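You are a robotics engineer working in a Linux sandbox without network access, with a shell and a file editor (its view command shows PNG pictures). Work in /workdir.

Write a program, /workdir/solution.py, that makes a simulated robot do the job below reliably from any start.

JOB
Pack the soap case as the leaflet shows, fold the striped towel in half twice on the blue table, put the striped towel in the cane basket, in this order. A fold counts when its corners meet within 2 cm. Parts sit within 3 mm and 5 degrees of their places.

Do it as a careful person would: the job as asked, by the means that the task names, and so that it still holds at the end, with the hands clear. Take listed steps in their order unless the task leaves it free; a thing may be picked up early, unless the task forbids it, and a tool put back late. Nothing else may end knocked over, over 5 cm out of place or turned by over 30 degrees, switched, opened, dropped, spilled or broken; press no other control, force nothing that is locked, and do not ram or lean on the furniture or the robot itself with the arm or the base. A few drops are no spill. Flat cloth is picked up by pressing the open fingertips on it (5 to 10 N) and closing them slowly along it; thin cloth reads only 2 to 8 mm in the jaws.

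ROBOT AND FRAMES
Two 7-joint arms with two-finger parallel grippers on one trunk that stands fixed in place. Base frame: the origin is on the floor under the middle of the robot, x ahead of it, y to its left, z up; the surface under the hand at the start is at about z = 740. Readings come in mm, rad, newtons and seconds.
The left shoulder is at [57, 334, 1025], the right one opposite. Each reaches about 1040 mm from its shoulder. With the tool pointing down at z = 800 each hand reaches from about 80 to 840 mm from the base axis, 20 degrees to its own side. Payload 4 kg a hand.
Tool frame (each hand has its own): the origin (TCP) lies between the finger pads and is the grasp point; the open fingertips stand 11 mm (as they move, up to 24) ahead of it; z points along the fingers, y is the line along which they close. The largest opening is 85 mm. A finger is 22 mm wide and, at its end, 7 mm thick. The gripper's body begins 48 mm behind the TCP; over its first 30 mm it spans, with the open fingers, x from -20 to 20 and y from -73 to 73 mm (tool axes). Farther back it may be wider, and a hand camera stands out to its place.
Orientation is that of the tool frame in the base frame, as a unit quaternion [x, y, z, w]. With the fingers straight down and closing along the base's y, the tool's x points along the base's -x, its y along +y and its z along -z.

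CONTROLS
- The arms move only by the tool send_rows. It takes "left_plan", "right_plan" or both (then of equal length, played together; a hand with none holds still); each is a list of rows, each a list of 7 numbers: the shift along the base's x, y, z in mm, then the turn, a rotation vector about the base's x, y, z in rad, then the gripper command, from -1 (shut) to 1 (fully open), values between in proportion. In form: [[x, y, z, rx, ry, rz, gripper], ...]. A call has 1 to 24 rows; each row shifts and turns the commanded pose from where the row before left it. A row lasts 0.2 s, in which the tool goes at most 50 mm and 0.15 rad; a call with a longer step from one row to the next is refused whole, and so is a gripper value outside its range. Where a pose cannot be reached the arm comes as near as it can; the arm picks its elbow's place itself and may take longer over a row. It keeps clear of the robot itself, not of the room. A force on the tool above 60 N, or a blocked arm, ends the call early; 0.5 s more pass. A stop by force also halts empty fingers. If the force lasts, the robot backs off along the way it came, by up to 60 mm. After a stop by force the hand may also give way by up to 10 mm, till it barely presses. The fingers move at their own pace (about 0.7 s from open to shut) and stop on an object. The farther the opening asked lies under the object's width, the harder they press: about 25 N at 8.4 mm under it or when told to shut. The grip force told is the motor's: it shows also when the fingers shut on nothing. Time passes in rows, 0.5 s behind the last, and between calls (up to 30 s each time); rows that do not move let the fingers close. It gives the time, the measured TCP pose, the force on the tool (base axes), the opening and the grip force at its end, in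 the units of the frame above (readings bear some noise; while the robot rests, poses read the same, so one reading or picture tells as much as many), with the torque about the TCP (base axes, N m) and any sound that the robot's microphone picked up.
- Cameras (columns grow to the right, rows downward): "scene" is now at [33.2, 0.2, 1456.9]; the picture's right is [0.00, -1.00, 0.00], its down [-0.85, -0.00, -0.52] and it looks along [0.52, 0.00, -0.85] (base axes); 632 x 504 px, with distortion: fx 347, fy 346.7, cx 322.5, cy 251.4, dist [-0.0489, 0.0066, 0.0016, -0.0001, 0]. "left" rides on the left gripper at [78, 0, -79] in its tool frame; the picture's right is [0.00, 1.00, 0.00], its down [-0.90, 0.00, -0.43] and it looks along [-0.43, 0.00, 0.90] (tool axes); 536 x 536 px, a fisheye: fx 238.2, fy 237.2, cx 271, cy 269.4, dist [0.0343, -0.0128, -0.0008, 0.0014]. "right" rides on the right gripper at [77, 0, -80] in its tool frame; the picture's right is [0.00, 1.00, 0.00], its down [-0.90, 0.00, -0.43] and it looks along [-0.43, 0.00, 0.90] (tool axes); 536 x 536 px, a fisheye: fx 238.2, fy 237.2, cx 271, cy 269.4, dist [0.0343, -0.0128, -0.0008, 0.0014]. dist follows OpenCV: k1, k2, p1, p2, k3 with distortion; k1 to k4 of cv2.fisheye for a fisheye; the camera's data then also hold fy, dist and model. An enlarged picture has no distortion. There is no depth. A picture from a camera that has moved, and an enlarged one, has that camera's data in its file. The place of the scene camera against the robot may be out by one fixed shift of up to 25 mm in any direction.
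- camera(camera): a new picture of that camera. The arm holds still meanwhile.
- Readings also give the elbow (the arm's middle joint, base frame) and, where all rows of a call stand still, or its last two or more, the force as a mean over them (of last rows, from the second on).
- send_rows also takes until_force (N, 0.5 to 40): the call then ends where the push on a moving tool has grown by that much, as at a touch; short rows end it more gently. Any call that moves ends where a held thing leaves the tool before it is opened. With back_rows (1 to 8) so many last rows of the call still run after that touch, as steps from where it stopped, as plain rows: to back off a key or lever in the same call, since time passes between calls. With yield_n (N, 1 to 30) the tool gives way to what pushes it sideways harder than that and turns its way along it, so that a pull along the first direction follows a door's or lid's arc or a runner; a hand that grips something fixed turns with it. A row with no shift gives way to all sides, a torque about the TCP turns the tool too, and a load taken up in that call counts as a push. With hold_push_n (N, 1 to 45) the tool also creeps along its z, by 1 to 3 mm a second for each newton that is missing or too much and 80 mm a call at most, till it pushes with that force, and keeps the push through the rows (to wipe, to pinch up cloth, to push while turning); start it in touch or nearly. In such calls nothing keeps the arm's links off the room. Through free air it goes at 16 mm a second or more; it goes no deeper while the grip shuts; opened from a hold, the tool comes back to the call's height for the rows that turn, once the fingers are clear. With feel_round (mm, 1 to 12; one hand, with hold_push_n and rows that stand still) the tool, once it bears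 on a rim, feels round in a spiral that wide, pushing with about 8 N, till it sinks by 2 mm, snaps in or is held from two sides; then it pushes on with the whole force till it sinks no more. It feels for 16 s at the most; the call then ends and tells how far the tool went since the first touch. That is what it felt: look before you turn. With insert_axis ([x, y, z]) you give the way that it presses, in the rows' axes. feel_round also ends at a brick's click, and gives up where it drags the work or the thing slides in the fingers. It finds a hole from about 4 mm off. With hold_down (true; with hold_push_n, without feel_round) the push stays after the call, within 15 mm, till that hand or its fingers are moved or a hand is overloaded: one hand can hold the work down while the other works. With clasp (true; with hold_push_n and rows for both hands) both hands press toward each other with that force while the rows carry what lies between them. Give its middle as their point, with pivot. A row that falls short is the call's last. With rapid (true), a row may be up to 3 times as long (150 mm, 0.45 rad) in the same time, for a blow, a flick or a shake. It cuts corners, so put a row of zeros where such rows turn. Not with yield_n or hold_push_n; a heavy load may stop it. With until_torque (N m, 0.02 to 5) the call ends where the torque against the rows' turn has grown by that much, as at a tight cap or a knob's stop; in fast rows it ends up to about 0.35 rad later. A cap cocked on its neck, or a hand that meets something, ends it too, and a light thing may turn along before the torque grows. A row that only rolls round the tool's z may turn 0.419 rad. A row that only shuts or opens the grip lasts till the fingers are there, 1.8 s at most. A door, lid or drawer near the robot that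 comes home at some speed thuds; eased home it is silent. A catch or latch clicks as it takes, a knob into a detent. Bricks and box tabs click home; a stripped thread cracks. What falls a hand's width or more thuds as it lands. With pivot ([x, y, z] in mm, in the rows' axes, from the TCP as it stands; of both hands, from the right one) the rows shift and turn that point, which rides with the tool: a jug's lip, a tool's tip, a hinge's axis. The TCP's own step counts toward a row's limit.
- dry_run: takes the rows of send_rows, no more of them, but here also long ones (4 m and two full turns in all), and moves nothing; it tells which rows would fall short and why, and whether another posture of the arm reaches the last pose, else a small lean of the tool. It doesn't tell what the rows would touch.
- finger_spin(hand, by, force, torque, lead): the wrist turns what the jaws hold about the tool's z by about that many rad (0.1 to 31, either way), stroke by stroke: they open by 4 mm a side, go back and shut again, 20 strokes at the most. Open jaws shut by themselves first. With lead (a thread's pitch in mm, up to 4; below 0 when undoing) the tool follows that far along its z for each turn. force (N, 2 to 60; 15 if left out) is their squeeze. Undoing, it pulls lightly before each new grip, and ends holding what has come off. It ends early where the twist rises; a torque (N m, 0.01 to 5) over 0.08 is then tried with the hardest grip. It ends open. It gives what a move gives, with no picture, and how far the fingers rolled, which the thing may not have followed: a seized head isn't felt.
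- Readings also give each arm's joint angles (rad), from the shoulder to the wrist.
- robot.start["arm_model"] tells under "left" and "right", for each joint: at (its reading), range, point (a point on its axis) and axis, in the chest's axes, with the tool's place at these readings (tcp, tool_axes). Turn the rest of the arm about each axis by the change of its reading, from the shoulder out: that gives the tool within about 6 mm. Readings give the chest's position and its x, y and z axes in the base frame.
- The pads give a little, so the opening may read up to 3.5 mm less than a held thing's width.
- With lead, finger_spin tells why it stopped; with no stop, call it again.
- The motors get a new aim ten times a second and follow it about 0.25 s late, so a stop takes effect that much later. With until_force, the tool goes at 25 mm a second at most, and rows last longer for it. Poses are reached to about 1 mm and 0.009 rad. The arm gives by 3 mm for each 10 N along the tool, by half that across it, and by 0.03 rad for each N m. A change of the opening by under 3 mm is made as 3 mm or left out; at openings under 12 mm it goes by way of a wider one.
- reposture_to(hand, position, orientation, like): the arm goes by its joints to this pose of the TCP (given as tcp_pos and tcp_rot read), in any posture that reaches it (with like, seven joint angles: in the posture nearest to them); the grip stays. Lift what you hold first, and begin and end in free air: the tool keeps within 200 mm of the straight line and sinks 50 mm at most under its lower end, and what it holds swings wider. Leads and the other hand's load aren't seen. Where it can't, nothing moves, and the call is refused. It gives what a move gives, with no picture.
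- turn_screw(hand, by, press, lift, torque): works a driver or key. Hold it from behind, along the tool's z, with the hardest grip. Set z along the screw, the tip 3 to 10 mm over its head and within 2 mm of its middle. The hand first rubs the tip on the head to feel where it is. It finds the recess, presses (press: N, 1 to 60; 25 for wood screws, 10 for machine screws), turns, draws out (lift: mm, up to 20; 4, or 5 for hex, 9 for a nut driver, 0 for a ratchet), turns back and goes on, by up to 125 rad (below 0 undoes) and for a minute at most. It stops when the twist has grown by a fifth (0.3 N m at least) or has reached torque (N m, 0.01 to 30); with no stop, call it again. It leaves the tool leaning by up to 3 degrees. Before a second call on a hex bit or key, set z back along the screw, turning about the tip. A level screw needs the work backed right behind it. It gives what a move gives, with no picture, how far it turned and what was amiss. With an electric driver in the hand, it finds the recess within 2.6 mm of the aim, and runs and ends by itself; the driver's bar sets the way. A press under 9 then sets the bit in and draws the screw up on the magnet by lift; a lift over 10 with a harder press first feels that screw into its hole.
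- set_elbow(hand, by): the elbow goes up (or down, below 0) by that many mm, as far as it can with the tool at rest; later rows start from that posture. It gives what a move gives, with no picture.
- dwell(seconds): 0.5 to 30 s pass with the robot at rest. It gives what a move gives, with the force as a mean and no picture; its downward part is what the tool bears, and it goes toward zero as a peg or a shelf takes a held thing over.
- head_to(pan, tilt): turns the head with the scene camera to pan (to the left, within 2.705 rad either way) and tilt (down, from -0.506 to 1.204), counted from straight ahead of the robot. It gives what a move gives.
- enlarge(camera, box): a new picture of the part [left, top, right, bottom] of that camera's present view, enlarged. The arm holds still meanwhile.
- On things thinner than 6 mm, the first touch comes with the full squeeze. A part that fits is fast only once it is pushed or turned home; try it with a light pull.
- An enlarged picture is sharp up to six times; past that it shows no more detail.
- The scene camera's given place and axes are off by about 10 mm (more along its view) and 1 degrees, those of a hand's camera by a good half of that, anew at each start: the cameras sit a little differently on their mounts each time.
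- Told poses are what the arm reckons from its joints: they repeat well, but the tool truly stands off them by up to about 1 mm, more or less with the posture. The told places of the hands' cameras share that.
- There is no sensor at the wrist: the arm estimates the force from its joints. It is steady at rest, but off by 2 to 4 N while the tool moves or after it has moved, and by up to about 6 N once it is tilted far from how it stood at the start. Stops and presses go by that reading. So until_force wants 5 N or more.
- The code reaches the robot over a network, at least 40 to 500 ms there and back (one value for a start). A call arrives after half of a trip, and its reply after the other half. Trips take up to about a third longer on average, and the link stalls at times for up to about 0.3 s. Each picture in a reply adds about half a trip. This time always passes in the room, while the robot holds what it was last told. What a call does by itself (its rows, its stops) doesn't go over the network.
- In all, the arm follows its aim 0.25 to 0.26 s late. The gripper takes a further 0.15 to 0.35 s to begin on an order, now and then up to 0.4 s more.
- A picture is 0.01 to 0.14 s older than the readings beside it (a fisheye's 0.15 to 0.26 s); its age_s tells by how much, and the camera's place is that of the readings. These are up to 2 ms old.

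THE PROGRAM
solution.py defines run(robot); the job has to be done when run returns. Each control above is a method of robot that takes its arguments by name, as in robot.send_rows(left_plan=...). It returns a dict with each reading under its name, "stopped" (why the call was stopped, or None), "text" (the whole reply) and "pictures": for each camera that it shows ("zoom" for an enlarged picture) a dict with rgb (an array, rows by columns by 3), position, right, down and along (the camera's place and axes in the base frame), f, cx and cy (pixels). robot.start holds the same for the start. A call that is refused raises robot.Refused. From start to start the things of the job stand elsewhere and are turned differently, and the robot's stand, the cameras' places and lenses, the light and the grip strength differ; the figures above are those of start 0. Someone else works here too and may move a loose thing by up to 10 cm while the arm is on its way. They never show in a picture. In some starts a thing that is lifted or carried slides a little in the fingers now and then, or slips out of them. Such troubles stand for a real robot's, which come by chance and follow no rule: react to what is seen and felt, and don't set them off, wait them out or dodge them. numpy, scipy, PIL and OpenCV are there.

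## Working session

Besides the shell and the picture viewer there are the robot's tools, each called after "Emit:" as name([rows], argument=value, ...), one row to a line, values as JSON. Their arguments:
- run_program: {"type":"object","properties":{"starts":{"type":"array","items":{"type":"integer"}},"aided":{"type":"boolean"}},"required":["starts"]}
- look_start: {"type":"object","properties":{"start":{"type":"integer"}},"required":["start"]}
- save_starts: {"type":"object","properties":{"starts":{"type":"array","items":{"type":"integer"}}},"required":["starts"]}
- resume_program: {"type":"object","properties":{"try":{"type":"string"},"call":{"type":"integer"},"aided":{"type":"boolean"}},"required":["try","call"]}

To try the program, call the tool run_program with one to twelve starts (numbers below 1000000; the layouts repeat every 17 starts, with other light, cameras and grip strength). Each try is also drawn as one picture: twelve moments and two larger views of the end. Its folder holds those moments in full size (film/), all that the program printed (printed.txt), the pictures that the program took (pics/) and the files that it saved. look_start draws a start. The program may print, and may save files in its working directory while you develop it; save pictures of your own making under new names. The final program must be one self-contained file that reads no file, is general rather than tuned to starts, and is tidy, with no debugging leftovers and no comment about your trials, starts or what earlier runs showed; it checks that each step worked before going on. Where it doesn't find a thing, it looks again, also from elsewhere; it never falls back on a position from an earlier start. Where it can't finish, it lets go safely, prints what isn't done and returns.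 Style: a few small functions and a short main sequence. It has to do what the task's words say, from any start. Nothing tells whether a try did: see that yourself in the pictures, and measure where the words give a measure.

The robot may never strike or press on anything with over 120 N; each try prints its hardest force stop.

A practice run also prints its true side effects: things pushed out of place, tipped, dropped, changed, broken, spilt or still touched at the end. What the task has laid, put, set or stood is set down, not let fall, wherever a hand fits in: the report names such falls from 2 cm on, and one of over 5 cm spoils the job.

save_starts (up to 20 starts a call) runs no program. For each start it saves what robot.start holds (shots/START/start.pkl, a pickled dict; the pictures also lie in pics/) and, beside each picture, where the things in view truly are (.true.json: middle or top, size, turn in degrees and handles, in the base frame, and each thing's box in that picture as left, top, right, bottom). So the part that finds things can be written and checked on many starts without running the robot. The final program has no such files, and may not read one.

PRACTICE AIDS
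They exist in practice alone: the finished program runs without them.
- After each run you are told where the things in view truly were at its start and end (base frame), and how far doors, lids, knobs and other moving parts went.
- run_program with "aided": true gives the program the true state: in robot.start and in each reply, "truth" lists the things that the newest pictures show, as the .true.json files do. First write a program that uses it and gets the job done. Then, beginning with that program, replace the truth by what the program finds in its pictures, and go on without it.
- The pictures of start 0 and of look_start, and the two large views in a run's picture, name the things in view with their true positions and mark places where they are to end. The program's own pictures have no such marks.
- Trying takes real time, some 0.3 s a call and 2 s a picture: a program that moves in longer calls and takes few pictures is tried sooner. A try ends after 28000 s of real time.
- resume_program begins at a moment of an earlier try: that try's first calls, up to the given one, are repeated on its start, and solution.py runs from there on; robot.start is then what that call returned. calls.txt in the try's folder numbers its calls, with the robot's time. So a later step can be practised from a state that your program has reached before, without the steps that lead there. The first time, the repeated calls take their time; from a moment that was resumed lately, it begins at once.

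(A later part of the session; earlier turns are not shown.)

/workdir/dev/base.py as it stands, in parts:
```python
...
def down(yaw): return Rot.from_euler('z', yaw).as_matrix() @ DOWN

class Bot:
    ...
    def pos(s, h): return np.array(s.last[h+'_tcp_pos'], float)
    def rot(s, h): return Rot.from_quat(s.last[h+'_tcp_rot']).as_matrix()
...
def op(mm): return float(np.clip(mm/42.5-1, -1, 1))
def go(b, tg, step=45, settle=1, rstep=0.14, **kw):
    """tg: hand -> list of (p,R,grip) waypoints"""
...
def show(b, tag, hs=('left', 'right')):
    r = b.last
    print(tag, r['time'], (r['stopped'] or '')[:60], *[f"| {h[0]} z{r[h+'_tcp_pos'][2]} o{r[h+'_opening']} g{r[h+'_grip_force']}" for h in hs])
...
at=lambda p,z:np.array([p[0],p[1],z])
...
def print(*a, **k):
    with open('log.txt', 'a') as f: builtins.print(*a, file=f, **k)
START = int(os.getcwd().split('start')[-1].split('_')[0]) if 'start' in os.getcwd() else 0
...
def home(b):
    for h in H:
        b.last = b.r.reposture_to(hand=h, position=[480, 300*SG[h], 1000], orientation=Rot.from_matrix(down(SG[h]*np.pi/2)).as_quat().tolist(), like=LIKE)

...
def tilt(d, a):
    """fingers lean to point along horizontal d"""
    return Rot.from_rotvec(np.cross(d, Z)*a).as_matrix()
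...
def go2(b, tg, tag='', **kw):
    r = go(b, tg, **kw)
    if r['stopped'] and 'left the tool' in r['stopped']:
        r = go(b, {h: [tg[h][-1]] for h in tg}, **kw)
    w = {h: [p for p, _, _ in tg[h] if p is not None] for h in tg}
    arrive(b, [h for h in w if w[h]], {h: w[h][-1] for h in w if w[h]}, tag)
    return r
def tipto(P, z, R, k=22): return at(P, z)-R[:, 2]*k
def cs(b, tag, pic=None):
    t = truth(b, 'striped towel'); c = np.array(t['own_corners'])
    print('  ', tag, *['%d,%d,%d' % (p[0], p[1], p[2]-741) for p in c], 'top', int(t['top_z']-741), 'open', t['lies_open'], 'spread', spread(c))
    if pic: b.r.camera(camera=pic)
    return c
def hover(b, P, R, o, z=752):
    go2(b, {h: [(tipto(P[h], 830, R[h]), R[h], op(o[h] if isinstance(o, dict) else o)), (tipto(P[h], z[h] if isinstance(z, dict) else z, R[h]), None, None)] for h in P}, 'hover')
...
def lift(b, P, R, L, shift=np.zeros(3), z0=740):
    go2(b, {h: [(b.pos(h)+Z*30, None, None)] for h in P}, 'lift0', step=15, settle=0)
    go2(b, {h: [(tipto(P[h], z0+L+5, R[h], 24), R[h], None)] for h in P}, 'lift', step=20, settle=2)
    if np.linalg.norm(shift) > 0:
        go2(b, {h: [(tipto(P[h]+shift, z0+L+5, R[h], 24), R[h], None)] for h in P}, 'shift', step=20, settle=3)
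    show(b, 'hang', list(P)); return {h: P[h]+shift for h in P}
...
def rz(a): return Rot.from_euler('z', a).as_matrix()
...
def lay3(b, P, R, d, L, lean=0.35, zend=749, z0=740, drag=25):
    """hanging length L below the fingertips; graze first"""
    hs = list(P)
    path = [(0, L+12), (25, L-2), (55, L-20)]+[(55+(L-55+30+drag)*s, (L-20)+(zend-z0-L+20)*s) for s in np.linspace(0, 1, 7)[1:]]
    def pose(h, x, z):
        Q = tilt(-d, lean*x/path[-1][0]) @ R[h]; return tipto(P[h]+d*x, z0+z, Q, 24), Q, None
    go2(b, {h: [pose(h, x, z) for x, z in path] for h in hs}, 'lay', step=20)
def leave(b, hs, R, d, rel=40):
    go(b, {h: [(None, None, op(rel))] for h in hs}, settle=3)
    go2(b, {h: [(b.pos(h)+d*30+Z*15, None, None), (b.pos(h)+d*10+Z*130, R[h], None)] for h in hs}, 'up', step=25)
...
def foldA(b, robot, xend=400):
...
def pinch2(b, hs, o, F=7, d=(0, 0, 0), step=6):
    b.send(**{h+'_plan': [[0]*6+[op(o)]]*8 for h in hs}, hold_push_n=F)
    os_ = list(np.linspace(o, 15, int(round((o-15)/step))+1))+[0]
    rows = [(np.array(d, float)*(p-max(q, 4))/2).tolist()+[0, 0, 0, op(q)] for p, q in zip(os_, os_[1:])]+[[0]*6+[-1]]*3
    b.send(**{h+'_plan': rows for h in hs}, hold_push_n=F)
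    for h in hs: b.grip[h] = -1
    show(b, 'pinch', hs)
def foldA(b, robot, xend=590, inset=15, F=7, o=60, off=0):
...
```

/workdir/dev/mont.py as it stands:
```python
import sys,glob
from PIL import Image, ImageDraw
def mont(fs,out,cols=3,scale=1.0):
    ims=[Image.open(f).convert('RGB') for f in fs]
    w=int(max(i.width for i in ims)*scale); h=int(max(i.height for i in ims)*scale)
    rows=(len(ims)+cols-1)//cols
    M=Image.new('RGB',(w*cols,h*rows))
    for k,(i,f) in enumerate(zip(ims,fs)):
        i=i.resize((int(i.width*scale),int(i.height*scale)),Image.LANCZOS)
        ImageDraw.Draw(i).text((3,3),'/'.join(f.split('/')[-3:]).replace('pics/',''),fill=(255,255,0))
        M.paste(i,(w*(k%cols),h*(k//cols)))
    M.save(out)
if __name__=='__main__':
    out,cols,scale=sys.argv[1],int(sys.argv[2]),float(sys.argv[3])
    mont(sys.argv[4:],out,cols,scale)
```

```bash
cd /workdir && cat dev/e1.py; tail -n 12 runs/017_start220/printed.txt; tail -n 5 runs/017_start220/calls.txt; ls runs/017_start220 runs/017_start220/pics
```

```text
def main(robot):
    b=Bot(robot); home(b); V=START//17%12
    T={t['name']:t for t in robot.start['truth']}; c=np.array(T['striped towel']['own_corners'])
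    nl,nr,fr,fl=c
    ey=unit(nl+fl-nr-fr);ex=np.cross(ey,Z);yaw=ang(ex);C=c.mean(0)
    R={'left':down(yaw+np.pi),'right':down(yaw-np.pi)}
    P={'left':C-ex*110+ey*2,'right':C+ex*110-ey*2}
    go(b,{'left':[(at(P['left']+ey*150,900),down(yaw+2.4),None)],'right':[(at(P['right']-ey*150,900),down(yaw-2.4),None)]})
    hover(b,P,R,60); press_close(b,H,60)
    a=-np.pi/4-yaw; ex=rz(a)@ex; ey=rz(a)@ey; yaw+=a
    C=np.array([550,C[1],0])
    P,R=liftrot(b,P,R,200,a,C+ey*100); cs(b,'hang1')
    lay2(b,P,R,-ey,200); c=cs(b,'FOLD1','right')
    hem=c.mean(0)
    R={'left':tilt(-ey,.08)@down(yaw-np.pi/2),'right':tilt(ey,.08)@down(yaw-np.pi/2)}
    P={'left':hem-ey*28,'right':hem-ey*172}
    go(b,{'left':[(at(hem+ey*80-ex*60,900),down(yaw+3.9),None),(at(P['left']+ey*30,880),R['left'],None)],'right':[(at(hem-ey*220+ex*100,900),down(yaw-2.4),None),(at(P['right']-ey*30,880),R['right'],None)]})
    v=V%6; print('V',V)
    if v<3:
        o,F=[(60,7),(48,7),(60,22)][v]
        hover(b,P,R,o); press_close(b,H,o,F)
    else:
        up,z,o2=[(0,0,60),(30,745,70),(60,750,70)][v-3]
        hover(b,P,R,{'left':o2,'right':70},{'left':800,'right':752}); press_close(b,['right'],70)
        if up: go2(b,{'right':[(b.pos('right')+Z*up,None,None)]},step=10)
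        cs(b,'ridge','left')
        if v==3:
            go2(b,{'left':[(tipto(P['left'],752,R['left']),None,None)]}); press_close(b,['left'],o2,2)
        else:
            go2(b,{'left':[(tipto(P['left'],z,R['left'],24),None,None)]},step=15)
            b.send(left_plan=[[0]*6+[op(x)] for x in list(np.linspace(o2,0,6))+[0,0]]); b.grip['left']=-1; show(b,'grab')
    robot.camera(camera='left')
    P=lift(b,P,R,139,ex*70); cs(b,'hang2','left')
    lay2(b,P,R,-ex,139); c=cs(b,'FOLD2','left')
    go(b,{'left':[([450,330,950],down(3.5),None)]})
    K=c.mean(0); tied=K-ex*132-ey*195
    if V<6: A=tied+ey*100+ex*8; o=70
    else: A=tied+ey*38+ex*8; o=70
    P={'right':A};R={'right':down(yaw-np.pi)}
    hover(b,P,R,o); press_close(b,['right'],o); robot.camera(camera='right')
    L=130 if V<6 else 205
    d=-ex if V<6 else unit(-ex*130-ey*160)
    P=lift(b,P,R,L,-d*150); cs(b,'hang3','right')
    lay2(b,P,R,d,L,lean=.3,rel=60,zend=752); cs(b,'MOVED','right')
18 58.3 s send_rows
19 58.5 s camera
20 58.7 s camera
21 59.9 s send_rows
22 62.3 s send_rows
runs/017_start220:
calls.txt
film
film.png
log.txt
pics
printed.txt
solution.py

runs/017_start220/pics:
000_left.json
000_left.png
000_right.json
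000_right.png
000_scene.json
000_scene.png
013_scene.json
013_scene.png
018_scene.json
018_scene.png
022_left.json
022_left.png
026_scene.json
026_scene.png
027_left.json
027_left.png
```

```bash
cd /workdir && cat > dev/e4.py <<'EOF'
def dry(b, tg, tag):
    cur = {h: (b.pos(h), b.rot(h)) for h in tg}; plans = {h: [] for h in tg}
    for h in tg:
        for p, R, g in tg[h]:
            plans[h].append([*(p-cur[h][0]).tolist(), *Rot.from_matrix(R @ cur[h][1].T).as_rotvec().tolist(), -1]); cur[h] = (p, R)
    r = b.r.dry_run(**{h+'_plan': plans[h] for h in tg}); print(tag, r['text'][:420].replace('\n', ' '))
def main(robot):
    b=Bot(robot)
    P={h:b.pos(h) for h in H}; R={h:b.rot(h) for h in H}; C=at((P['left']+P['right'])/2,0)
    for a,sh in [(0,(-20,-70)),(0,(-20,0)),(0,(-60,0)),(-.3,(0,0)),(-.5,(0,0)),(-.5,(0,-70))]:
        def pose(h,s,z):
            Q=rz(a*s)@R[h]; return at(C+s*np.array([*sh,0])+rz(a*s)@(at(P[h],0)-C),z),Q,None
        dry(b,{h:[pose(h,s,z) for s,z in [(0,820),(.3,870),(.6,910),(1,940),(1,965)]] for h in H},f'{a} {sh}')
    print(b.last['left_elbow'],b.last['right_elbow'])
EOF
cat dev/base.py dev/e4.py > solution.py
```

```text
(no output)
```

Emit:
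resume_program(try="017_start220", call=18, aided=true)

```text
start 220: the program ran to its end; ended at 60 s after 6 calls; force stops 0; side effects: hamam towel is still touched; picture: runs/018_start220/film.png
truly, at the start (base frame, mm): copper soap case middle [591.0, 302.0, 756.0], turned -89.0 degrees; soap strainer middle [437.0, 235.0, 761.0], turned 119.0 degrees; laurel soap middle [458.0, 397.0, 757.0], turned 101.0 degrees; rose soap middle [537.0, 437.0, 757.0], turned 123.0 degrees; pumice stone middle [455.0, 482.0, 757.0], turned 86.0 degrees; henna pot middle [618.0, 509.0, 757.0], turned -173.0 degrees; copper case lid middle [708.0, 364.0, 769.0], turned -80.0 degrees; striped towel middle [587.0, -70.0, 741.0], its own corners [[445.0, 140.0, 741.0], [443.0, -262.0, 741.0], [720.0, -273.0, 741.0], [722.0, 127.0, 741.0]], 100% lying open; blue table top [700.0, -20.0, 740.0], turned -90.0 degrees; hamam basket top [577.0, -427.0, 745.0], turned -91.0 degrees; leaflet middle [920.0, 177.0, 873.0], turned -94.0 degrees
truly, at the end (base frame, mm): copper soap case middle [591.0, 302.0, 756.0], turned -89.0 degrees; soap strainer middle [437.0, 235.0, 761.0], turned 119.0 degrees; laurel soap middle [458.0, 397.0, 757.0], turned 101.0 degrees; rose soap middle [537.0, 437.0, 757.0], turned 123.0 degrees; pumice stone middle [455.0, 482.0, 757.0], turned 86.0 degrees; henna pot middle [618.0, 509.0, 757.0], turned -173.0 degrees; copper case lid middle [708.0, 364.0, 769.0], turned -80.0 degrees; striped towel middle [534.0, -70.0, 743.0], its own corners [[466.0, 114.0, 743.0], [472.0, -238.0, 742.0], [479.0, -252.0, 741.0], [472.0, 105.0, 741.0]], 47% lying open; blue table top [700.0, -20.0, 740.0], turned -90.0 degrees;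 hamam basket top [577.0, -427.0, 745.0], turned -91.0 degrees; cane basket middle [577.0, -427.0, 760.0], turned -91.0 degrees; leaflet middle [920.0, 177.0, 873.0], turned -94.0 degrees
```

```bash
cd /workdir && cat runs/018_start220/log.txt
```

```text
0 (-20, -70) left hand would fall short: row 5 (row 5: the arm would meet the other arm; short by 21.0 mm and 0.0 rad; no clear posture reaches the last pose from here; it does with the tool turned by [-0.524, 0.0, -0.052] rad about the base axes)
0 (-20, 0) every row is in reach
0 (-60, 0) every row is in reach
-0.3 (0, 0) every row is in reach
-0.5 (0, 0) every row is in reach
-0.5 (0, -70) every row is in reach
[378.1, 180.8, 1257.0] [395.0, -194.9, 1239.9]
```

```bash
cd /workdir && cat >> dev/base.py <<'EOF'
def liftrot2(b, P, R, L, a, C2, prof=((0, .3), (.05, .55), (.15, .8), (.3, 1), (.5, 1), (.75, 1), (1, 1))):
    C = np.mean([P[h] for h in P], 0); C = at(C, 0); C2 = at(C2, 0)
    go2(b, {h: [(b.pos(h)+Z*30, None, None)] for h in P}, 'lift0', step=15, settle=0)
    def pose(h, s, z):
        Q = rz(a*s) @ R[h]; return tipto(C+(C2-C)*s+rz(a*s) @ (at(P[h], 0)-C), z, Q, 24), Q, None
    go2(b, {h: [pose(h, s, 740+(L+5)*z) for s, z in prof] for h in P}, 'liftrot', step=20, rstep=.1, settle=3)
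    show(b, 'hang', list(P))
    return {h: C2+rz(a) @ (at(P[h], 0)-C) for h in P}, {h: rz(a) @ R[h] for h in P}
def foldB(b, robot, c, ex, ey, yaw, hx=-4, tx=128, o=50, F=7, off=-6, L=180, zend=751, drag=25, lean=.35):
    M=c.mean(0)+ey*off
    R={'left':tilt(ex,.1)@down(yaw+np.pi),'right':tilt(-ex,.1)@down(yaw-np.pi)}
    P={'left':M+ex*hx,'right':M+ex*tx}
    go(b,{'left':[(at(P['left']+ey*130,880),down(yaw+2.4),None),(None,R['left'],None)],'right':[(at(P['right']-ey*130,880),down(yaw-2.4),None),(None,R['right'],None)]})
    hover(b,P,R,o); pinch2(b,H,o,F); cs(b,'pinched','left')
    P,R=liftrot2(b,P,R,200,-np.pi/2-yaw,[430,-80]); cs(b,'hang2','left')
    ex=np.array([1.,0,0]); lay3(b,P,R,ex,L,zend=zend,drag=drag,lean=lean); leave(b,H,R,ex); c=cs(b,'FOLD2','left')
    return c
EOF
cat > dev/e3.py <<'EOF'
def main(robot):
    b=Bot(robot); home(b); V=START//17%12
    hx,F2,o2,tv=[(-4,7,50,0),(-4,10,50,1),(8,10,50,2),(22,13,50,3),(-4,10,58,4),(-8,7,46,5)][V%6]
    print('V',V,hx,F2,o2,tv)
    c,ex,ey,yaw=foldA(b,robot,590,10,7,50)
    c=foldB(b,robot,c,ex,ey,yaw,hx=hx,o=o2,F=F2)
    go(b,{'left':[([450,330,950],down(1.5),None)],'right':[(None,down(-np.pi/2),None)]})
    ey=np.array([0,1.,0]); hs=['right']; d=np.array([-1.,0,0])
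    o,F,out,sl=[(70,10,8,1),(84,14,8,1),(70,14,-12,-1),(84,14,-12,-1),(60,14,8,1),(70,14,-12,0)][tv]
    E=c.mean(0)-ey*45
    R={'right':tilt(-d,-.03 if out>0 else 0)@down(-np.pi/2)}
    A=E-d*(o/2-out)
    hover(b,{'right':A},R,o); pinch2(b,hs,o,F,-d*sl); cs(b,'scooped','right')
    R={'right':down(-np.pi/2)}
    P=lift(b,{'right':b.pos('right')},R,175,-d*200); cs(b,'hang3','right')
    lay3(b,P,R,d,150,lean=0,zend=753); cs(b,'laid')
    go(b,{'right':[(b.pos('right')+d*20,None,op(50))]},step=6,settle=3); go(b,{'right':[(b.pos('right')+Z*120,None,None)]}); cs(b,'MOVED','right')
EOF
cat dev/base.py dev/e3.py > solution.py
```

```text
(no output)
```

Emit:
run_program(starts=[220,237], aided=true)

```text
start 220: the program ran to its end; ended at 77 s after 25 calls; force stops 0; side effects: hamam towel is still touched; picture: runs/019_start220/film.png
truly, at the start (base frame, mm): copper soap case middle [591.0, 302.0, 756.0], turned -89.0 degrees; soap strainer middle [437.0, 235.0, 761.0], turned 119.0 degrees; laurel soap middle [458.0, 397.0, 757.0], turned 101.0 degrees; rose soap middle [537.0, 437.0, 757.0], turned 123.0 degrees; pumice stone middle [455.0, 482.0, 757.0], turned 86.0 degrees; henna pot middle [618.0, 509.0, 757.0], turned -173.0 degrees; copper case lid middle [708.0, 364.0, 769.0], turned -80.0 degrees; striped towel middle [587.0, -70.0, 741.0], its own corners [[445.0, 140.0, 741.0], [443.0, -262.0, 741.0], [720.0, -273.0, 741.0], [722.0, 127.0, 741.0]], 100% lying open; blue table top [700.0, -20.0, 740.0], turned -90.0 degrees; hamam basket top [577.0, -427.0, 745.0], turned -91.0 degrees; leaflet middle [920.0, 177.0, 873.0], turned -94.0 degrees
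truly, at the end (base frame, mm): copper soap case middle [591.0, 302.0, 756.0], turned -89.0 degrees; soap strainer middle [437.0, 235.0, 761.0], turned 119.0 degrees; laurel soap middle [458.0, 397.0, 757.0], turned 101.0 degrees; henna pot middle [618.0, 509.0, 757.0], turned -173.0 degrees; copper case lid middle [708.0, 364.0, 769.0], turned -80.0 degrees; striped towel middle [558.0, -77.0, 751.0], its own corners [[465.0, -9.0, 741.0], [477.0, 2.0, 741.0], [454.0, -21.0, 742.0], [466.0, -23.0, 743.0]], 27% lying open; blue table top [700.0, -20.0, 740.0], turned -90.0 degrees; hamam basket top [577.0, -427.0, 745.0], turned -91.0 degrees; cane basket middle [577.0, -427.0, 760.0], turned -91.0 degrees; leaflet middle [920.0, 177.0, 873.0], turned -94.0 degrees

start 237: the program ran to its end; ended at 76 s after 25 calls; force stops 0; side effects: hamam towel is still touched; picture: runs/019_start237/film.png
truly, at the start (base frame, mm): copper soap case middle [591.0, 302.0, 756.0], turned -89.0 degrees; soap strainer middle [437.0, 235.0, 761.0], turned 119.0 degrees; laurel soap middle [458.0, 397.0, 757.0], turned 101.0 degrees; rose soap middle [537.0, 437.0, 757.0], turned 123.0 degrees; pumice stone middle [455.0, 482.0, 757.0], turned 86.0 degrees; henna pot middle [618.0, 509.0, 757.0], turned -173.0 degrees; copper case lid middle [708.0, 364.0, 769.0], turned -80.0 degrees; striped towel middle [587.0, -70.0, 741.0], its own corners [[445.0, 140.0, 741.0], [443.0, -262.0, 741.0], [720.0, -273.0, 741.0], [722.0, 127.0, 741.0]], 100% lying open; blue table top [700.0, -20.0, 740.0], turned -90.0 degrees; hamam basket top [577.0, -427.0, 745.0], turned -91.0 degrees; cane basket middle [577.0, -427.0, 760.0], turned -91.0 degrees
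truly, at the end (base frame, mm): copper soap case middle [591.0, 302.0, 756.0], turned -89.0 degrees; soap strainer middle [437.0, 235.0, 761.0], turned 119.0 degrees; laurel soap middle [458.0, 397.0, 757.0], turned 101.0 degrees; henna pot middle [618.0, 509.0, 757.0], turned -173.0 degrees; copper case lid middle [708.0, 364.0, 769.0], turned -80.0 degrees; striped towel middle [563.0, -80.0, 755.0], its own corners [[469.0, -29.0, 741.0], [482.0, -2.0, 741.0], [456.0, -28.0, 741.0], [467.0, -37.0, 742.0]], 24% lying open; blue table top [700.0, -20.0, 740.0], turned -90.0 degrees; hamam basket top [577.0, -427.0, 745.0], turned -91.0 degrees; cane basket middle [577.0, -427.0, 760.0], turned -91.0 degrees; leaflet middle [920.0, 177.0, 873.0], turned -94.0 degrees
```

```bash
cd /workdir && cat runs/019*/log.txt
```

```text
V 0 -4 7 50 0
pinch 29.0  | l z766.2 o2.4 g24.0 | r z765.7 o5.1 g3.3
hang 36.0  | l z901.1 o2.4 g23.6 | r z901.0 o2.4 g24.0
   hang1 408,142,16 420,-259,12 422,-272,15 420,129,14 top 152 open 0.1 spread 414
   FOLD1 474,142,1 466,-260,1 473,-272,0 477,128,0 top 16 open 0.54 spread 414
   pairs [  3. -14.] [  7. -12.]
pinch 64.0  | l z766.7 o4.8 g7.4 | r z765.4 o5.1 g2.6
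   pinched 459,116,2 468,-237,1 477,-252,0 468,107,0 top 21 open 0.48 spread 368
hang 72.7  | l z969.2 o4.4 g5.6 | r z969.2 o3.1 g24.1
   hang2 433,-11,14 426,0,42 430,-24,15 432,-23,19 top 220 open 0.06 spread 36
   SHORT lay left 48 [634.9 -10.9 803.1] [0.431, 1.464, -0.405, 0.033, 0.18, 1.859, 1.073]
V 1 -4 10 50 1
pinch 31.3  | l z765.8 o2.7 g9.9 | r z764.9 o2.4 g35.9
hang 37.5  | l z901.0 o2.7 g9.6 | r z899.7 o2.4 g36.0
   hang1 401,142,18 410,-259,13 418,-271,14 418,127,13 top 151 open 0.1 spread 413
   FOLD1 473,141,1 469,-261,1 473,-270,0 477,125,0 top 16 open 0.54 spread 411
   pairs [  4. -16.] [ 4. -9.]
pinch 63.4  | l z766.2 o4.8 g4.5 | r z764.8 o2.0 g36.2
   pinched 473,115,2 475,-239,1 488,-256,0 483,105,0 top 23 open 0.46 spread 371
hang 71.6  | l z969.2 o3.1 g35.8 | r z969.3 o1.7 g36.0
   hang2 437,-27,18 421,-3,47 425,-29,17 436,-30,21 top 225 open 0.08 spread 41
   SHORT lay left 49 [635.  -11.6 803.5] [0.429, 1.461, -0.365, 0.04, 0.133, 1.854, 1.07]
```

```bash
cd /workdir && ls runs/019_start220/pics/*.png && python3 dev/mont.py my/a.png 3 1 runs/019_start220/pics/0[1-9]*_left.png runs/019_start220/film/$(ls runs/019_start220/film | sed -n 11p) runs/019_start237/pics/0[1-9]*_left.png runs/019_start237/film/$(ls runs/019_start237/film | sed -n 11p); ls runs/019_start220/film
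```

```text
runs/019_start220/pics/000_left.png
runs/019_start220/pics/000_right.png
runs/019_start220/pics/000_scene.png
runs/019_start220/pics/013_scene.png
runs/019_start220/pics/018_scene.png
runs/019_start220/pics/025_scene.png
runs/019_start220/pics/026_left.png
runs/019_start220/pics/031_scene.png
runs/019_start220/pics/032_left.png
00_0s.png
01_12s.png
02_19s.png
03_36s.png
04_36s.png
05_43s.png
06_45s.png
07_50s.png
08_64s.png
09_72s.png
10_73s.png
11_77s.png
```

View /workdir/my/a.png

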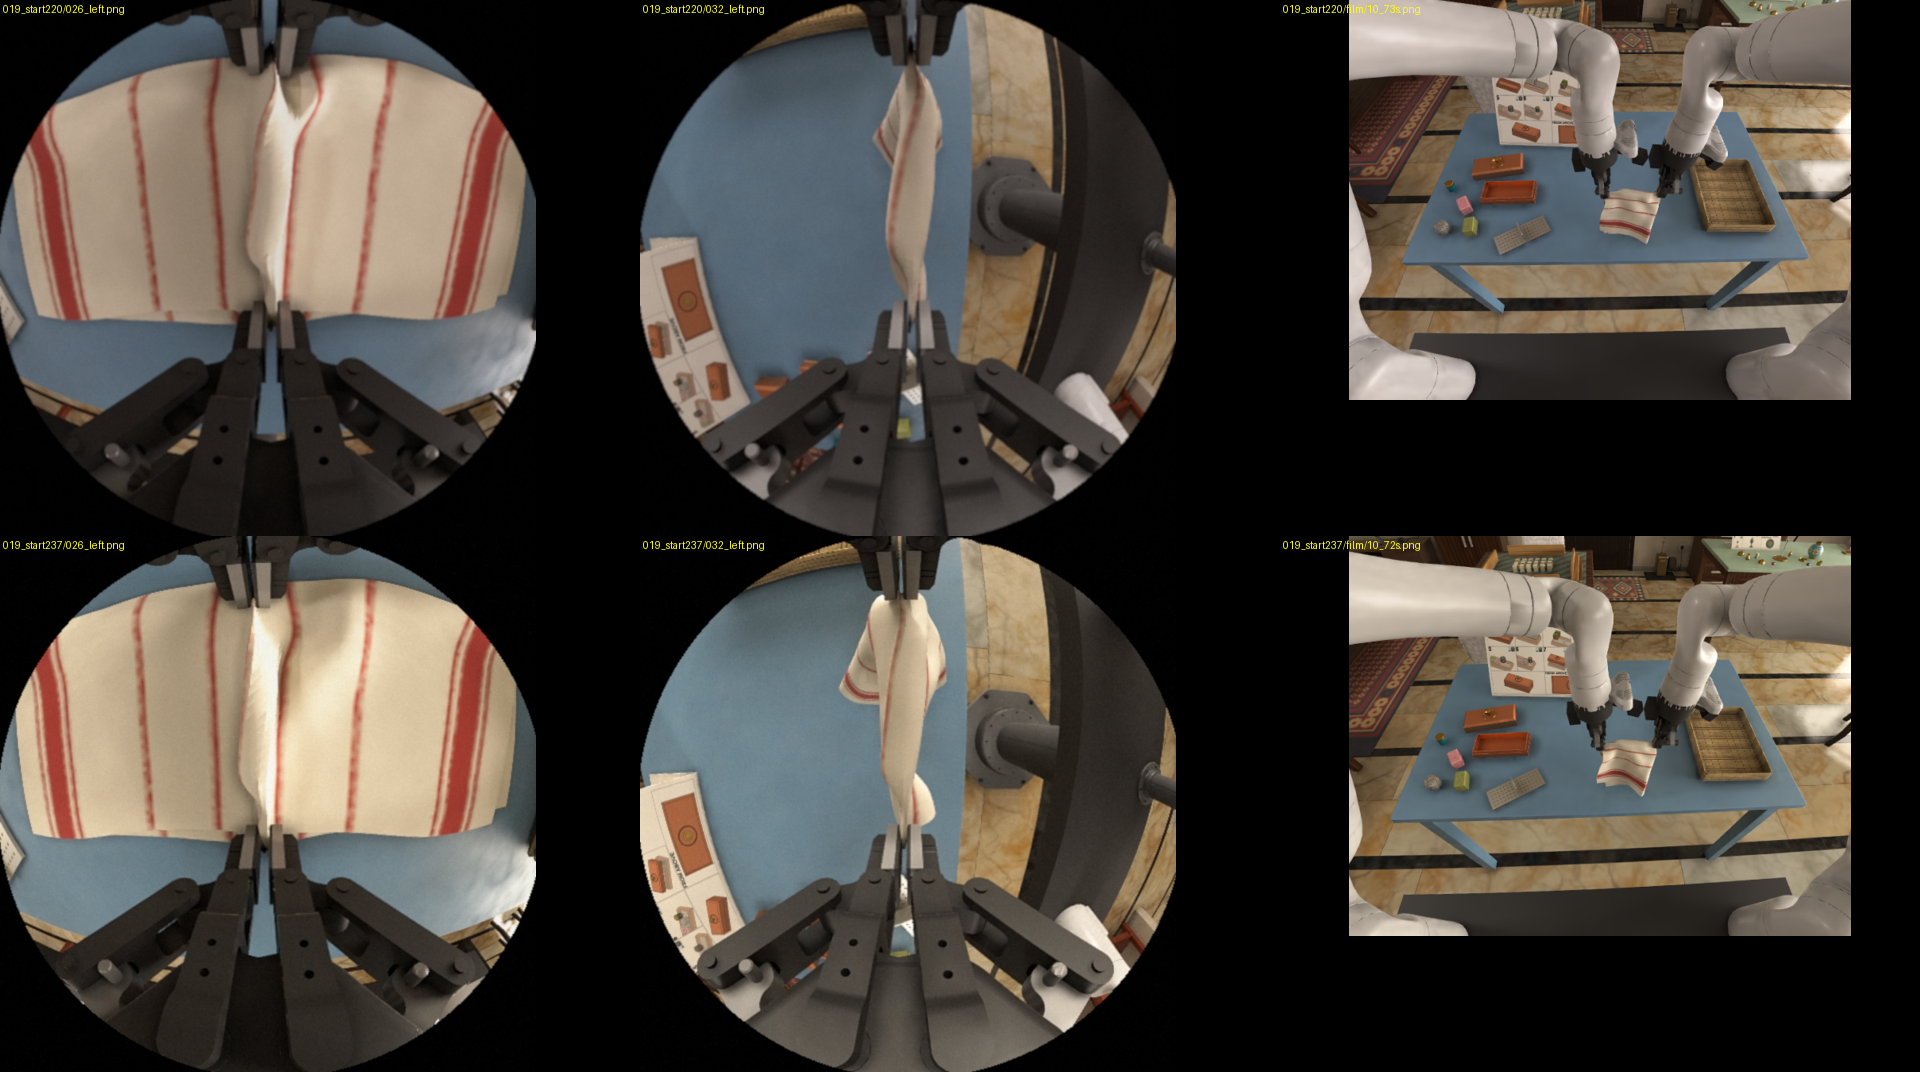

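```bash
cd /workdir
cat >> dev/base.py <<'EOF'
def foldB(b, robot, c, ex, ey, yaw, hx=-4, tx=128, o=50, F=7, oh=-6, ot=-6, L=180, zend=751, drag=25, lean=.2):
    M=c.mean(0)
    R={'left':tilt(ex,.1)@down(yaw+np.pi),'right':tilt(-ex,.1)@down(yaw-np.pi)}
    P={'left':M+ex*hx+ey*oh,'right':M+ex*tx+ey*ot}
    go(b,{'left':[(at(P['left']+ey*130,880),down(yaw+2.4),None),(None,R['left'],None)],'right':[(at(P['right']-ey*130,880),down(yaw-2.4),None),(None,R['right'],None)]})
    hover(b,P,R,o); pinch2(b,H,o,F); cs(b,'pinched','left')
    P,R=liftrot2(b,P,R,200,-np.pi/2-yaw,[410,-30]); cs(b,'hang2','left')
    ex=np.array([1.,0,0]); lay3(b,P,R,ex,L,zend=zend,drag=drag,lean=lean); leave(b,H,R,ex); c=cs(b,'FOLD2','left')
    return c
EOF
cat > dev/e3.py <<'EOF'
def main(robot):
    b=Bot(robot); home(b); V=START//17%12
    v=[(-4,7,50,-6,-6),(-12,7,50,-6,-6),(22,13,50,-6,-6),(22,13,50,0,-6),(-4,7,50,0,0),(22,13,50,2,2),(22,13,66,2,2),(-12,7,50,-6,8)][V%8]
    print('V',V,v); hx,F2,o2,oh,ot=v
    c,ex,ey,yaw=foldA(b,robot,590,10,7,50)
    c=foldB(b,robot,c,ex,ey,yaw,hx=hx,o=o2,F=F2,oh=oh,ot=ot)
EOF
cat dev/base.py dev/e3.py > solution.py; python3 -c "print([ (s,s//17%12) for s in range(220,360,17)])"
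```

```text
[(220, 0), (237, 1), (254, 2), (271, 3), (288, 4), (305, 5), (322, 6), (339, 7), (356, 8)]
```

Emit:
run_program(starts=[220,237,254,271,288,305,322,339], aided=true)

```text
start 220: the program ran to its end; ended at 83 s after 29 calls; force stops 0; side effects: none; picture: runs/020_start220/film.png
truly, at the start (base frame, mm): copper soap case middle [591.0, 302.0, 756.0], turned -89.0 degrees; soap strainer middle [437.0, 235.0, 761.0], turned 119.0 degrees; laurel soap middle [458.0, 397.0, 757.0], turned 101.0 degrees; rose soap middle [537.0, 437.0, 757.0], turned 123.0 degrees; pumice stone middle [455.0, 482.0, 757.0], turned 86.0 degrees; henna pot middle [618.0, 509.0, 757.0], turned -173.0 degrees; copper case lid middle [708.0, 364.0, 769.0], turned -80.0 degrees; striped towel middle [587.0, -70.0, 741.0], its own corners [[445.0, 140.0, 741.0], [443.0, -262.0, 741.0], [720.0, -273.0, 741.0], [722.0, 127.0, 741.0]], 100% lying open; blue table top [700.0, -20.0, 740.0], turned -90.0 degrees; hamam basket top [577.0, -427.0, 745.0], turned -91.0 degrees; leaflet middle [920.0, 177.0, 873.0], turned -94.0 degrees
truly, at the end (base frame, mm): copper soap case middle [591.0, 302.0, 756.0], turned -89.0 degrees; soap strainer middle [437.0, 235.0, 761.0], turned 119.0 degrees; laurel soap middle [458.0, 397.0, 757.0], turned 101.0 degrees; rose soap middle [537.0, 437.0, 757.0], turned 123.0 degrees; pumice stone middle [455.0, 482.0, 757.0], turned 86.0 degrees; henna pot middle [618.0, 509.0, 757.0], turned -173.0 degrees; copper case lid middle [708.0, 364.0, 769.0], turned -80.0 degrees; striped towel middle [563.0, -29.0, 744.0], its own corners [[463.0, 36.0, 741.0], [481.0, 50.0, 741.0], [459.0, 26.0, 744.0], [465.0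, 22.0, 743.0]], 27% lying open; blue table top [700.0, -20.0, 740.0], turned -90.0 degrees; hamam basket top [577.0, -427.0, 745.0], turned -91.0 degrees; leaflet middle [920.0, 177.0, 873.0], turned -94.0 degrees; cane basket middle [577.0, -427.0, 760.0], turned -91.0 degrees

start 237: the program ran to its end; ended at 75 s after 29 calls; force stops 0; side effects: none; picture: runs/020_start237/film.png
truly, at the start (base frame, mm): copper soap case middle [591.0, 302.0, 756.0], turned -89.0 degrees; soap strainer middle [437.0, 235.0, 761.0], turned 119.0 degrees; laurel soap middle [458.0, 397.0, 757.0], turned 101.0 degrees; rose soap middle [537.0, 437.0, 757.0], turned 123.0 degrees; pumice stone middle [455.0, 482.0, 757.0], turned 86.0 degrees; henna pot middle [618.0, 509.0, 757.0], turned -173.0 degrees; copper case lid middle [708.0, 364.0, 769.0], turned -80.0 degrees; striped towel middle [587.0, -70.0, 741.0], its own corners [[445.0, 140.0, 741.0], [443.0, -262.0, 741.0], [720.0, -273.0, 741.0], [722.0, 127.0, 741.0]], 100% lying open; blue table top [700.0, -20.0, 740.0], turned -90.0 degrees; hamam basket top [577.0, -427.0, 745.0], turned -91.0 degrees; cane basket middle [577.0, -427.0, 760.0], turned -91.0 degrees
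truly, at the end (base frame, mm): copper soap case middle [591.0, 302.0, 756.0], turned -89.0 degrees; soap strainer middle [437.0, 235.0, 761.0], turned 119.0 degrees; laurel soap middle [458.0, 397.0, 757.0], turned 101.0 degrees; rose soap middle [537.0, 437.0, 757.0], turned 123.0 degrees; pumice stone middle [455.0, 482.0, 757.0], turned 86.0 degrees; henna pot middle [618.0, 509.0, 757.0], turned -173.0 degrees; copper case lid middle [708.0, 364.0, 769.0], turned -80.0 degrees; striped towel middle [567.0, -38.0, 748.0], its own corners [[476.0, 27.0, 741.0], [464.0, 16.0, 743.0], [460.0, 15.0, 741.0], [469.0, 4.0, 741.0]], 27% lying open; blue table top [700.0, -20.0, 740.0], turned -90.0 degrees; hamam basket top [577.0, -427.0, 745.0], turned -91.0 degrees; leaflet middle [920.0, 177.0, 873.0], turned -94.0 degrees; cane basket middle [577.0, -427.0, 760.0], turned -91.0 degrees

start 254: the program ran to its end; ended at 59 s after 22 calls; force stops 0; side effects: hamam towel is still touched; picture: runs/020_start254/film.png
truly, at the start (base frame, mm): copper soap case middle [591.0, 302.0, 756.0], turned -89.0 degrees; soap strainer middle [437.0, 235.0, 761.0], turned 119.0 degrees; laurel soap middle [458.0, 396.0, 757.0], turned 101.0 degrees; rose soap middle [537.0, 437.0, 757.0], turned 122.0 degrees; pumice stone middle [455.0, 482.0, 757.0], turned 86.0 degrees; henna pot middle [618.0, 509.0, 757.0], turned -173.0 degrees; copper case lid middle [708.0, 363.0, 769.0], turned -80.0 degrees; striped towel middle [586.0, -70.0, 741.0], its own corners [[445.0, 139.0, 741.0], [443.0, -262.0, 741.0], [720.0, -274.0, 741.0], [722.0, 127.0, 741.0]], 100% lying open; blue table top [700.0, -20.0, 740.0], turned -90.0 degrees; hamam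 basket top [576.0, -428.0, 745.0], turned -91.0 degrees
truly, at the end (base frame, mm): copper soap case middle [591.0, 302.0, 756.0], turned -89.0 degrees; soap strainer middle [437.0, 235.0, 761.0], turned 119.0 degrees; laurel soap middle [458.0, 396.0, 757.0], turned 101.0 degrees; rose soap middle [537.0, 437.0, 757.0], turned 122.0 degrees; pumice stone middle [455.0, 482.0, 757.0], turned 86.0 degrees; henna pot middle [618.0, 509.0, 757.0], turned -173.0 degrees; copper case lid middle [708.0, 363.0, 769.0], turned -80.0 degrees; striped towel middle [530.0, -66.0, 751.0], its own corners [[433.0, 94.0, 741.0], [467.0, -225.0, 741.0], [485.0, -256.0, 741.0], [464.0, 108.0, 741.0]], 48% lying open; blue table top [700.0, -20.0, 740.0], turned -90.0 degrees; hamam basket top [576.0, -428.0, 745.0], turned -91.0 degrees; cane basket middle [576.0, -428.0, 760.0], turned -91.0 degrees; leaflet middle [920.0, 176.0, 873.0], turned -94.0 degrees

start 271: the program ran to its end; ended at 68 s after 25 calls; force stops 0; side effects: hamam towel is still touched; picture: runs/020_start271/film.png
truly, at the start (base frame, mm): copper soap case middle [591.0, 302.0, 756.0], turned -89.0 degrees; soap strainer middle [437.0, 235.0, 761.0], turned 119.0 degrees; laurel soap middle [458.0, 396.0, 757.0], turned 101.0 degrees; rose soap middle [537.0, 437.0, 757.0], turned 122.0 degrees; pumice stone middle [455.0, 482.0, 757.0], turned 86.0 degrees; henna pot middle [618.0, 509.0, 757.0], turned -173.0 degrees; copper case lid middle [708.0, 363.0, 769.0], turned -80.0 degrees; striped towel middle [586.0, -70.0, 741.0], its own corners [[445.0, 139.0, 741.0], [443.0, -262.0, 741.0], [720.0, -274.0, 741.0], [722.0, 127.0, 741.0]], 100% lying open; blue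 table top [700.0, -20.0, 740.0], turned -90.0 degrees; hamam basket top [576.0, -428.0, 745.0], turned -91.0 degrees
truly, at the end (base frame, mm): copper soap case middle [591.0, 302.0, 756.0], turned -89.0 degrees; soap strainer middle [437.0, 235.0, 761.0], turned 119.0 degrees; laurel soap middle [458.0, 396.0, 757.0], turned 101.0 degrees; rose soap middle [537.0, 437.0, 757.0], turned 122.0 degrees; henna pot middle [618.0, 509.0, 757.0], turned -173.0 degrees; copper case lid middle [708.0, 363.0, 769.0], turned -80.0 degrees; striped towel middle [552.0, -34.0, 749.0], its own corners [[480.0, 89.0, 741.0], [472.0, 31.0, 741.0], [436.0, -102.0, 741.0], [443.0, -33.0, 741.0]], 34% lying open; blue table top [700.0, -20.0, 740.0], turned -90.0 degrees; hamam basket top [576.0, -428.0, 745.0], turned -91.0 degrees; leaflet middle [920.0, 176.0, 873.0], turned -94.0 degrees; cane basket middle [576.0, -428.0, 760.0], turned -91.0 degrees

start 288: the program ran to its end; ended at 74 s after 29 calls; force stops 0; side effects: none; picture: runs/020_start288/film.png
truly, at the start (base frame, mm): copper soap case middle [591.0, 302.0, 756.0], turned -89.0 degrees; soap strainer middle [437.0, 235.0, 761.0], turned 119.0 degrees; laurel soap middle [458.0, 396.0, 757.0], turned 101.0 degrees; rose soap middle [537.0, 437.0, 757.0], turned 122.0 degrees; pumice stone middle [455.0, 482.0, 757.0], turned 86.0 degrees; henna pot middle [618.0, 509.0, 757.0], turned -173.0 degrees; copper case lid middle [708.0, 363.0, 769.0], turned -80.0 degrees; striped towel middle [586.0, -70.0, 741.0], its own corners [[445.0, 139.0, 741.0], [443.0, -262.0, 741.0], [720.0, -274.0, 741.0], [722.0, 127.0, 741.0]], 100% lying open; blue table top [700.0, -20.0, 740.0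], turned -90.0 degrees; hamam basket top [576.0, -428.0, 745.0], turned -91.0 degrees
truly, at the end (base frame, mm): copper soap case middle [591.0, 302.0, 756.0], turned -89.0 degrees; soap strainer middle [437.0, 235.0, 761.0], turned 119.0 degrees; laurel soap middle [458.0, 396.0, 757.0], turned 101.0 degrees; rose soap middle [537.0, 437.0, 757.0], turned 122.0 degrees; pumice stone middle [455.0, 482.0, 757.0], turned 86.0 degrees; henna pot middle [618.0, 509.0, 757.0], turned -173.0 degrees; copper case lid middle [708.0, 363.0, 769.0], turned -80.0 degrees; striped towel middle [569.0, -34.0, 747.0], its own corners [[479.0, 19.0, 741.0], [465.0, 25.0, 742.0], [461.0, 23.0, 741.0], [474.0, 10.0, 741.0]], 27% lying open; blue table top [700.0, -20.0, 740.0], turned -90.0 degrees; hamam basket top [576.0, -428.0, 745.0], turned -91.0 degrees; leaflet middle [920.0, 176.0, 873.0], turned -94.0 degrees; cane basket middle [576.0, -428.0, 760.0], turned -91.0 degrees

start 305: the program ran to its end; ended at 66 s after 25 calls; force stops 0; side effects: hamam towel is still touched; picture: runs/020_start305/film.png
truly, at the start (base frame, mm): copper soap case middle [591.0, 302.0, 756.0], turned -89.0 degrees; soap strainer middle [437.0, 235.0, 761.0], turned 119.0 degrees; laurel soap middle [458.0, 396.0, 757.0], turned 101.0 degrees; rose soap middle [537.0, 437.0, 757.0], turned 122.0 degrees; pumice stone middle [455.0, 482.0, 757.0], turned 86.0 degrees; henna pot middle [618.0, 509.0, 757.0], turned -173.0 degrees; copper case lid middle [708.0, 363.0, 769.0], turned -80.0 degrees; striped towel middle [586.0, -70.0, 741.0], its own corners [[445.0, 139.0, 741.0], [443.0, -262.0, 741.0], [720.0, -274.0, 741.0], [722.0, 127.0, 741.0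]], 100% lying open; blue table top [700.0, -20.0, 740.0], turned -90.0 degrees; hamam basket top [576.0, -428.0, 745.0], turned -91.0 degrees
truly, at the end (base frame, mm): copper soap case middle [591.0, 302.0, 756.0], turned -89.0 degrees; soap strainer middle [437.0, 235.0, 761.0], turned 119.0 degrees; laurel soap middle [458.0, 396.0, 757.0], turned 101.0 degrees; rose soap middle [537.0, 437.0, 757.0], turned 122.0 degrees; henna pot middle [618.0, 509.0, 757.0], turned -173.0 degrees; copper case lid middle [708.0, 363.0, 769.0], turned -80.0 degrees; striped towel middle [546.0, 4.0, 752.0], its own corners [[499.0, 51.0, 742.0], [478.0, 63.0, 741.0], [421.0, -133.0, 746.0], [495.0, 102.0, 741.0]], 30% lying open; blue table top [700.0, -20.0, 740.0], turned -90.0 degrees; hamam basket top [576.0, -428.0, 745.0], turned -91.0 degrees; leaflet middle [920.0, 176.0, 873.0], turned -94.0 degrees; cane basket middle [576.0, -428.0, 760.0], turned -91.0 degrees

start 322: the program ran to its end; ended at 70 s after 25 calls; force stops 0; side effects: none; picture: runs/020_start322/film.png
truly, at the start (base frame, mm): copper soap case middle [591.0, 302.0, 756.0], turned -89.0 degrees; soap strainer middle [437.0, 235.0, 761.0], turned 119.0 degrees; laurel soap middle [458.0, 397.0, 757.0], turned 101.0 degrees; rose soap middle [537.0, 437.0, 757.0], turned 123.0 degrees; pumice stone middle [455.0, 482.0, 757.0], turned 86.0 degrees; henna pot middle [618.0, 509.0, 757.0], turned -173.0 degrees; copper case lid middle [708.0, 364.0, 769.0], turned -80.0 degrees; striped towel middle [587.0, -70.0, 741.0], its own corners [[445.0, 140.0, 741.0], [443.0, -262.0, 741.0], [720.0, -273.0, 741.0], [722.0, 127.0, 741.0]], 100% lying open; blue table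 top [700.0, -20.0, 740.0], turned -90.0 degrees; hamam basket top [577.0, -427.0, 745.0], turned -91.0 degrees
truly, at the end (base frame, mm): copper soap case middle [591.0, 302.0, 756.0], turned -89.0 degrees; soap strainer middle [437.0, 235.0, 761.0], turned 119.0 degrees; laurel soap middle [458.0, 397.0, 757.0], turned 101.0 degrees; rose soap middle [537.0, 437.0, 757.0], turned 123.0 degrees; copper case lid middle [708.0, 364.0, 769.0], turned -80.0 degrees; striped towel middle [536.0, -72.0, 743.0], its own corners [[452.0, 115.0, 742.0], [478.0, -256.0, 742.0], [483.0, -266.0, 741.0], [459.0, 103.0, 741.0]], 50% lying open; blue table top [700.0, -20.0, 740.0], turned -90.0 degrees; hamam basket top [577.0, -427.0, 745.0], turned -91.0 degrees; leaflet middle [920.0, 177.0, 873.0], turned -94.0 degrees; cane basket middle [577.0, -427.0, 760.0], turned -91.0 degrees

start 339: the program ran to its end; ended at 81 s after 29 calls; force stops 0; side effects: none; picture: runs/020_start339/film.png
truly, at the start (base frame, mm): copper soap case middle [591.0, 302.0, 756.0], turned -89.0 degrees; soap strainer middle [437.0, 235.0, 761.0], turned 119.0 degrees; laurel soap middle [458.0, 396.0, 757.0], turned 101.0 degrees; rose soap middle [537.0, 437.0, 757.0], turned 122.0 degrees; pumice stone middle [455.0, 482.0, 757.0], turned 86.0 degrees; henna pot middle [618.0, 509.0, 757.0], turned -173.0 degrees; copper case lid middle [708.0, 363.0, 769.0], turned -80.0 degrees; striped towel middle [586.0, -70.0, 741.0], its own corners [[445.0, 139.0, 741.0], [443.0, -262.0, 741.0], [720.0, -274.0, 741.0], [722.0, 127.0, 741.0]], 100% lying open; blue table top [700.0, -20.0, 740.0], turned -90.0 degrees; hamam basket top [576.0, -428.0, 745.0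], turned -91.0 degrees
truly, at the end (base frame, mm): copper soap case middle [591.0, 302.0, 756.0], turned -89.0 degrees; soap strainer middle [437.0, 235.0, 761.0], turned 119.0 degrees; laurel soap middle [458.0, 396.0, 757.0], turned 101.0 degrees; rose soap middle [537.0, 437.0, 757.0], turned 122.0 degrees; pumice stone middle [455.0, 482.0, 757.0], turned 86.0 degrees; henna pot middle [618.0, 509.0, 757.0], turned -173.0 degrees; copper case lid middle [708.0, 363.0, 769.0], turned -80.0 degrees; striped towel middle [569.0, -37.0, 744.0], its own corners [[480.0, 13.0, 741.0], [476.0, 51.0, 741.0], [457.0, 35.0, 741.0], [474.0, -17.0, 741.0]], 32% lying open; blue table top [700.0, -20.0, 740.0], turned -90.0 degrees; hamam basket top [576.0, -428.0, 745.0], turned -91.0 degrees; leaflet middle [920.0, 176.0, 873.0], turned -94.0 degrees; cane basket middle [576.0, -428.0, 760.0], turned -91.0 degrees
```

```bash
cd /workdir && cat runs/020*/log.txt | grep -v "^pinch\|^hang\|hang1\|FOLD1"
```

```text
V 0 (-4, 7, 50, -6, -6)
   pairs [  3. -14.] [  7. -12.]
   pinched 459,116,2 468,-237,1 477,-252,0 468,107,0 top 21 open 0.48 spread 368
   hang2 414,40,15 406,51,43 410,27,16 411,27,19 top 220 open 0.07 spread 36
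   FOLD2 463,36,0 481,50,0 459,26,3 465,22,2 top 27 open 0.27 spread 33
V 1 (-12, 7, 50, -6, -6)
   pairs [  4. -16.] [ 4. -9.]
   pinched 480,122,0 487,-248,1 491,-257,0 482,106,0 top 30 open 0.48 spread 379
   hang2 415,26,22 397,18,26 398,17,19 414,17,22 top 225 open 0.08 spread 20
   FOLD2 476,27,0 464,16,2 460,15,0 469,4,0 top 35 open 0.27 spread 24
V 2 (22, 13, 50, -6, -6)
   pairs [  5. -15.] [ 5. -9.]
   pinched 452,113,2 478,-243,1 485,-255,0 463,104,0 top 31 open 0.47 spread 369
   SHORT liftrot left 191 [496.1 -62.4 823. ] [0.759, 0.801, -0.005, 1.41, 0.082, 0.827, -0.855]
V 3 (22, 13, 50, 0, -6)
   pairs [  3. -17.] [  8. -11.]
   pinched 448,103,0 470,-236,1 483,-253,0 470,103,0 top 23 open 0.46 spread 358
   hang2 409,83,33 399,12,25 398,-79,0 441,-19,0 top 222 open 0.14 spread 166
   SHORT lay left 13 [652.4  37.2 768.4] [0.279, 1.337, -0.415, 0.471, 0.182, 1.534, 1.054]
V 4 (-4, 7, 50, 0, 0)
   pairs [  3. -13.] [  5. -10.]
   pinched 474,118,2 473,-239,1 478,-251,0 482,108,0 top 27 open 0.47 spread 369
   hang2 420,24,23 387,25,33 413,13,19 420,17,23 top 224 open 0.09 spread 35
   FOLD2 479,19,0 465,25,1 461,23,0 474,10,0 top 31 open 0.27 spread 18
V 5 (22, 13, 50, 2, 2)
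   pairs [  4. -15.] [  6. -11.]
   pinched 461,116,1 475,-248,1 483,-260,0 467,103,0 top 19 open 0.48 spread 377
   hang2 396,49,34 387,52,24 392,-168,0 467,104,0 top 220 open 0.24 spread 282
   SHORT lay left 13 [657.3  34.  767.7] [0.264, 1.318, -0.412, 0.52, 0.161, 1.475, 1.066]
V 6 (22, 13, 66, 2, 2)
   pairs [  4. -15.] [ 5. -9.]
   pinched 452,115,1 478,-256,1 484,-266,0 459,103,0 top 21 open 0.5 spread 382
   hang2 452,115,1 478,-256,1 483,-266,0 459,103,0 top 20 open 0.5 spread 382
   SHORT lay left 14 [656.5  34.2 765.2] [0.265, 1.319, -0.417, 0.525, 0.169, 1.47, 1.059]
V 7 (-12, 7, 50, -6, 8)
   pairs [  4. -14.] [  5. -10.]
   pinched 476,121,1 465,-238,1 475,-252,0 479,106,0 top 29 open 0.48 spread 373
   hang2 414,23,25 389,67,48 397,48,20 413,6,24 top 228 open 0.07 spread 70
   FOLD2 480,13,0 476,51,0 457,35,0 474,-17,0 top 21 open 0.32 spread 68
```

```bash
cd /workdir && grep -h "^pinch\|^hang" runs/020_start{254,305,322}/log.txt; python3 dev/mont.py my/a.png 4 0.9 $(for s in 237 288 305 322; do ls runs/020_start$s/pics/0[1-9]*_left.png | head -1; done) $(for s in 220 237 288 339; do ls runs/020_start$s/pics/0[1-9]*_left.png | tail -1; done)
```

```text
pinch 24.9  | l z765.6 o2.4 g27.3 | r z765.7 o2.4 g27.9
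hang 31.0  | l z901.4 o2.4 g27.4 | r z899.9 o2.4 g27.9
pinch 55.6  | l z766.4 o6.0 g7.7 | r z764.9 o0.0 g22.2
pinch 26.0  | l z765.6 o2.4 g29.6 | r z765.2 o2.4 g29.8
hang 32.4  | l z900.8 o2.4 g29.0 | r z900.2 o2.4 g29.9
pinch 52.2 stopped in row 5 (left hand): the held thing left the tool;  | l z767.3 o26.5 g0.1 | r z765.3 o19.7 g0.3
hang 60.9  | l z968.8 o11.6 g23.7 | r z968.1 o0.0 g24.6
pinch 23.2  | l z764.9 o2.4 g22.8 | r z765.6 o2.4 g23.6
hang 29.8  | l z901.0 o2.4 g22.1 | r z900.7 o2.4 g23.5
pinch 55.5 stopped in row 3 (right hand): the held thing left the tool; | l z763.0 o47.9 g0.7 | r z764.0 o44.9 g0.2
hang 64.5  | l z968.8 o0.0 g16.9 | r z969.0 o0.0 g20.2
```

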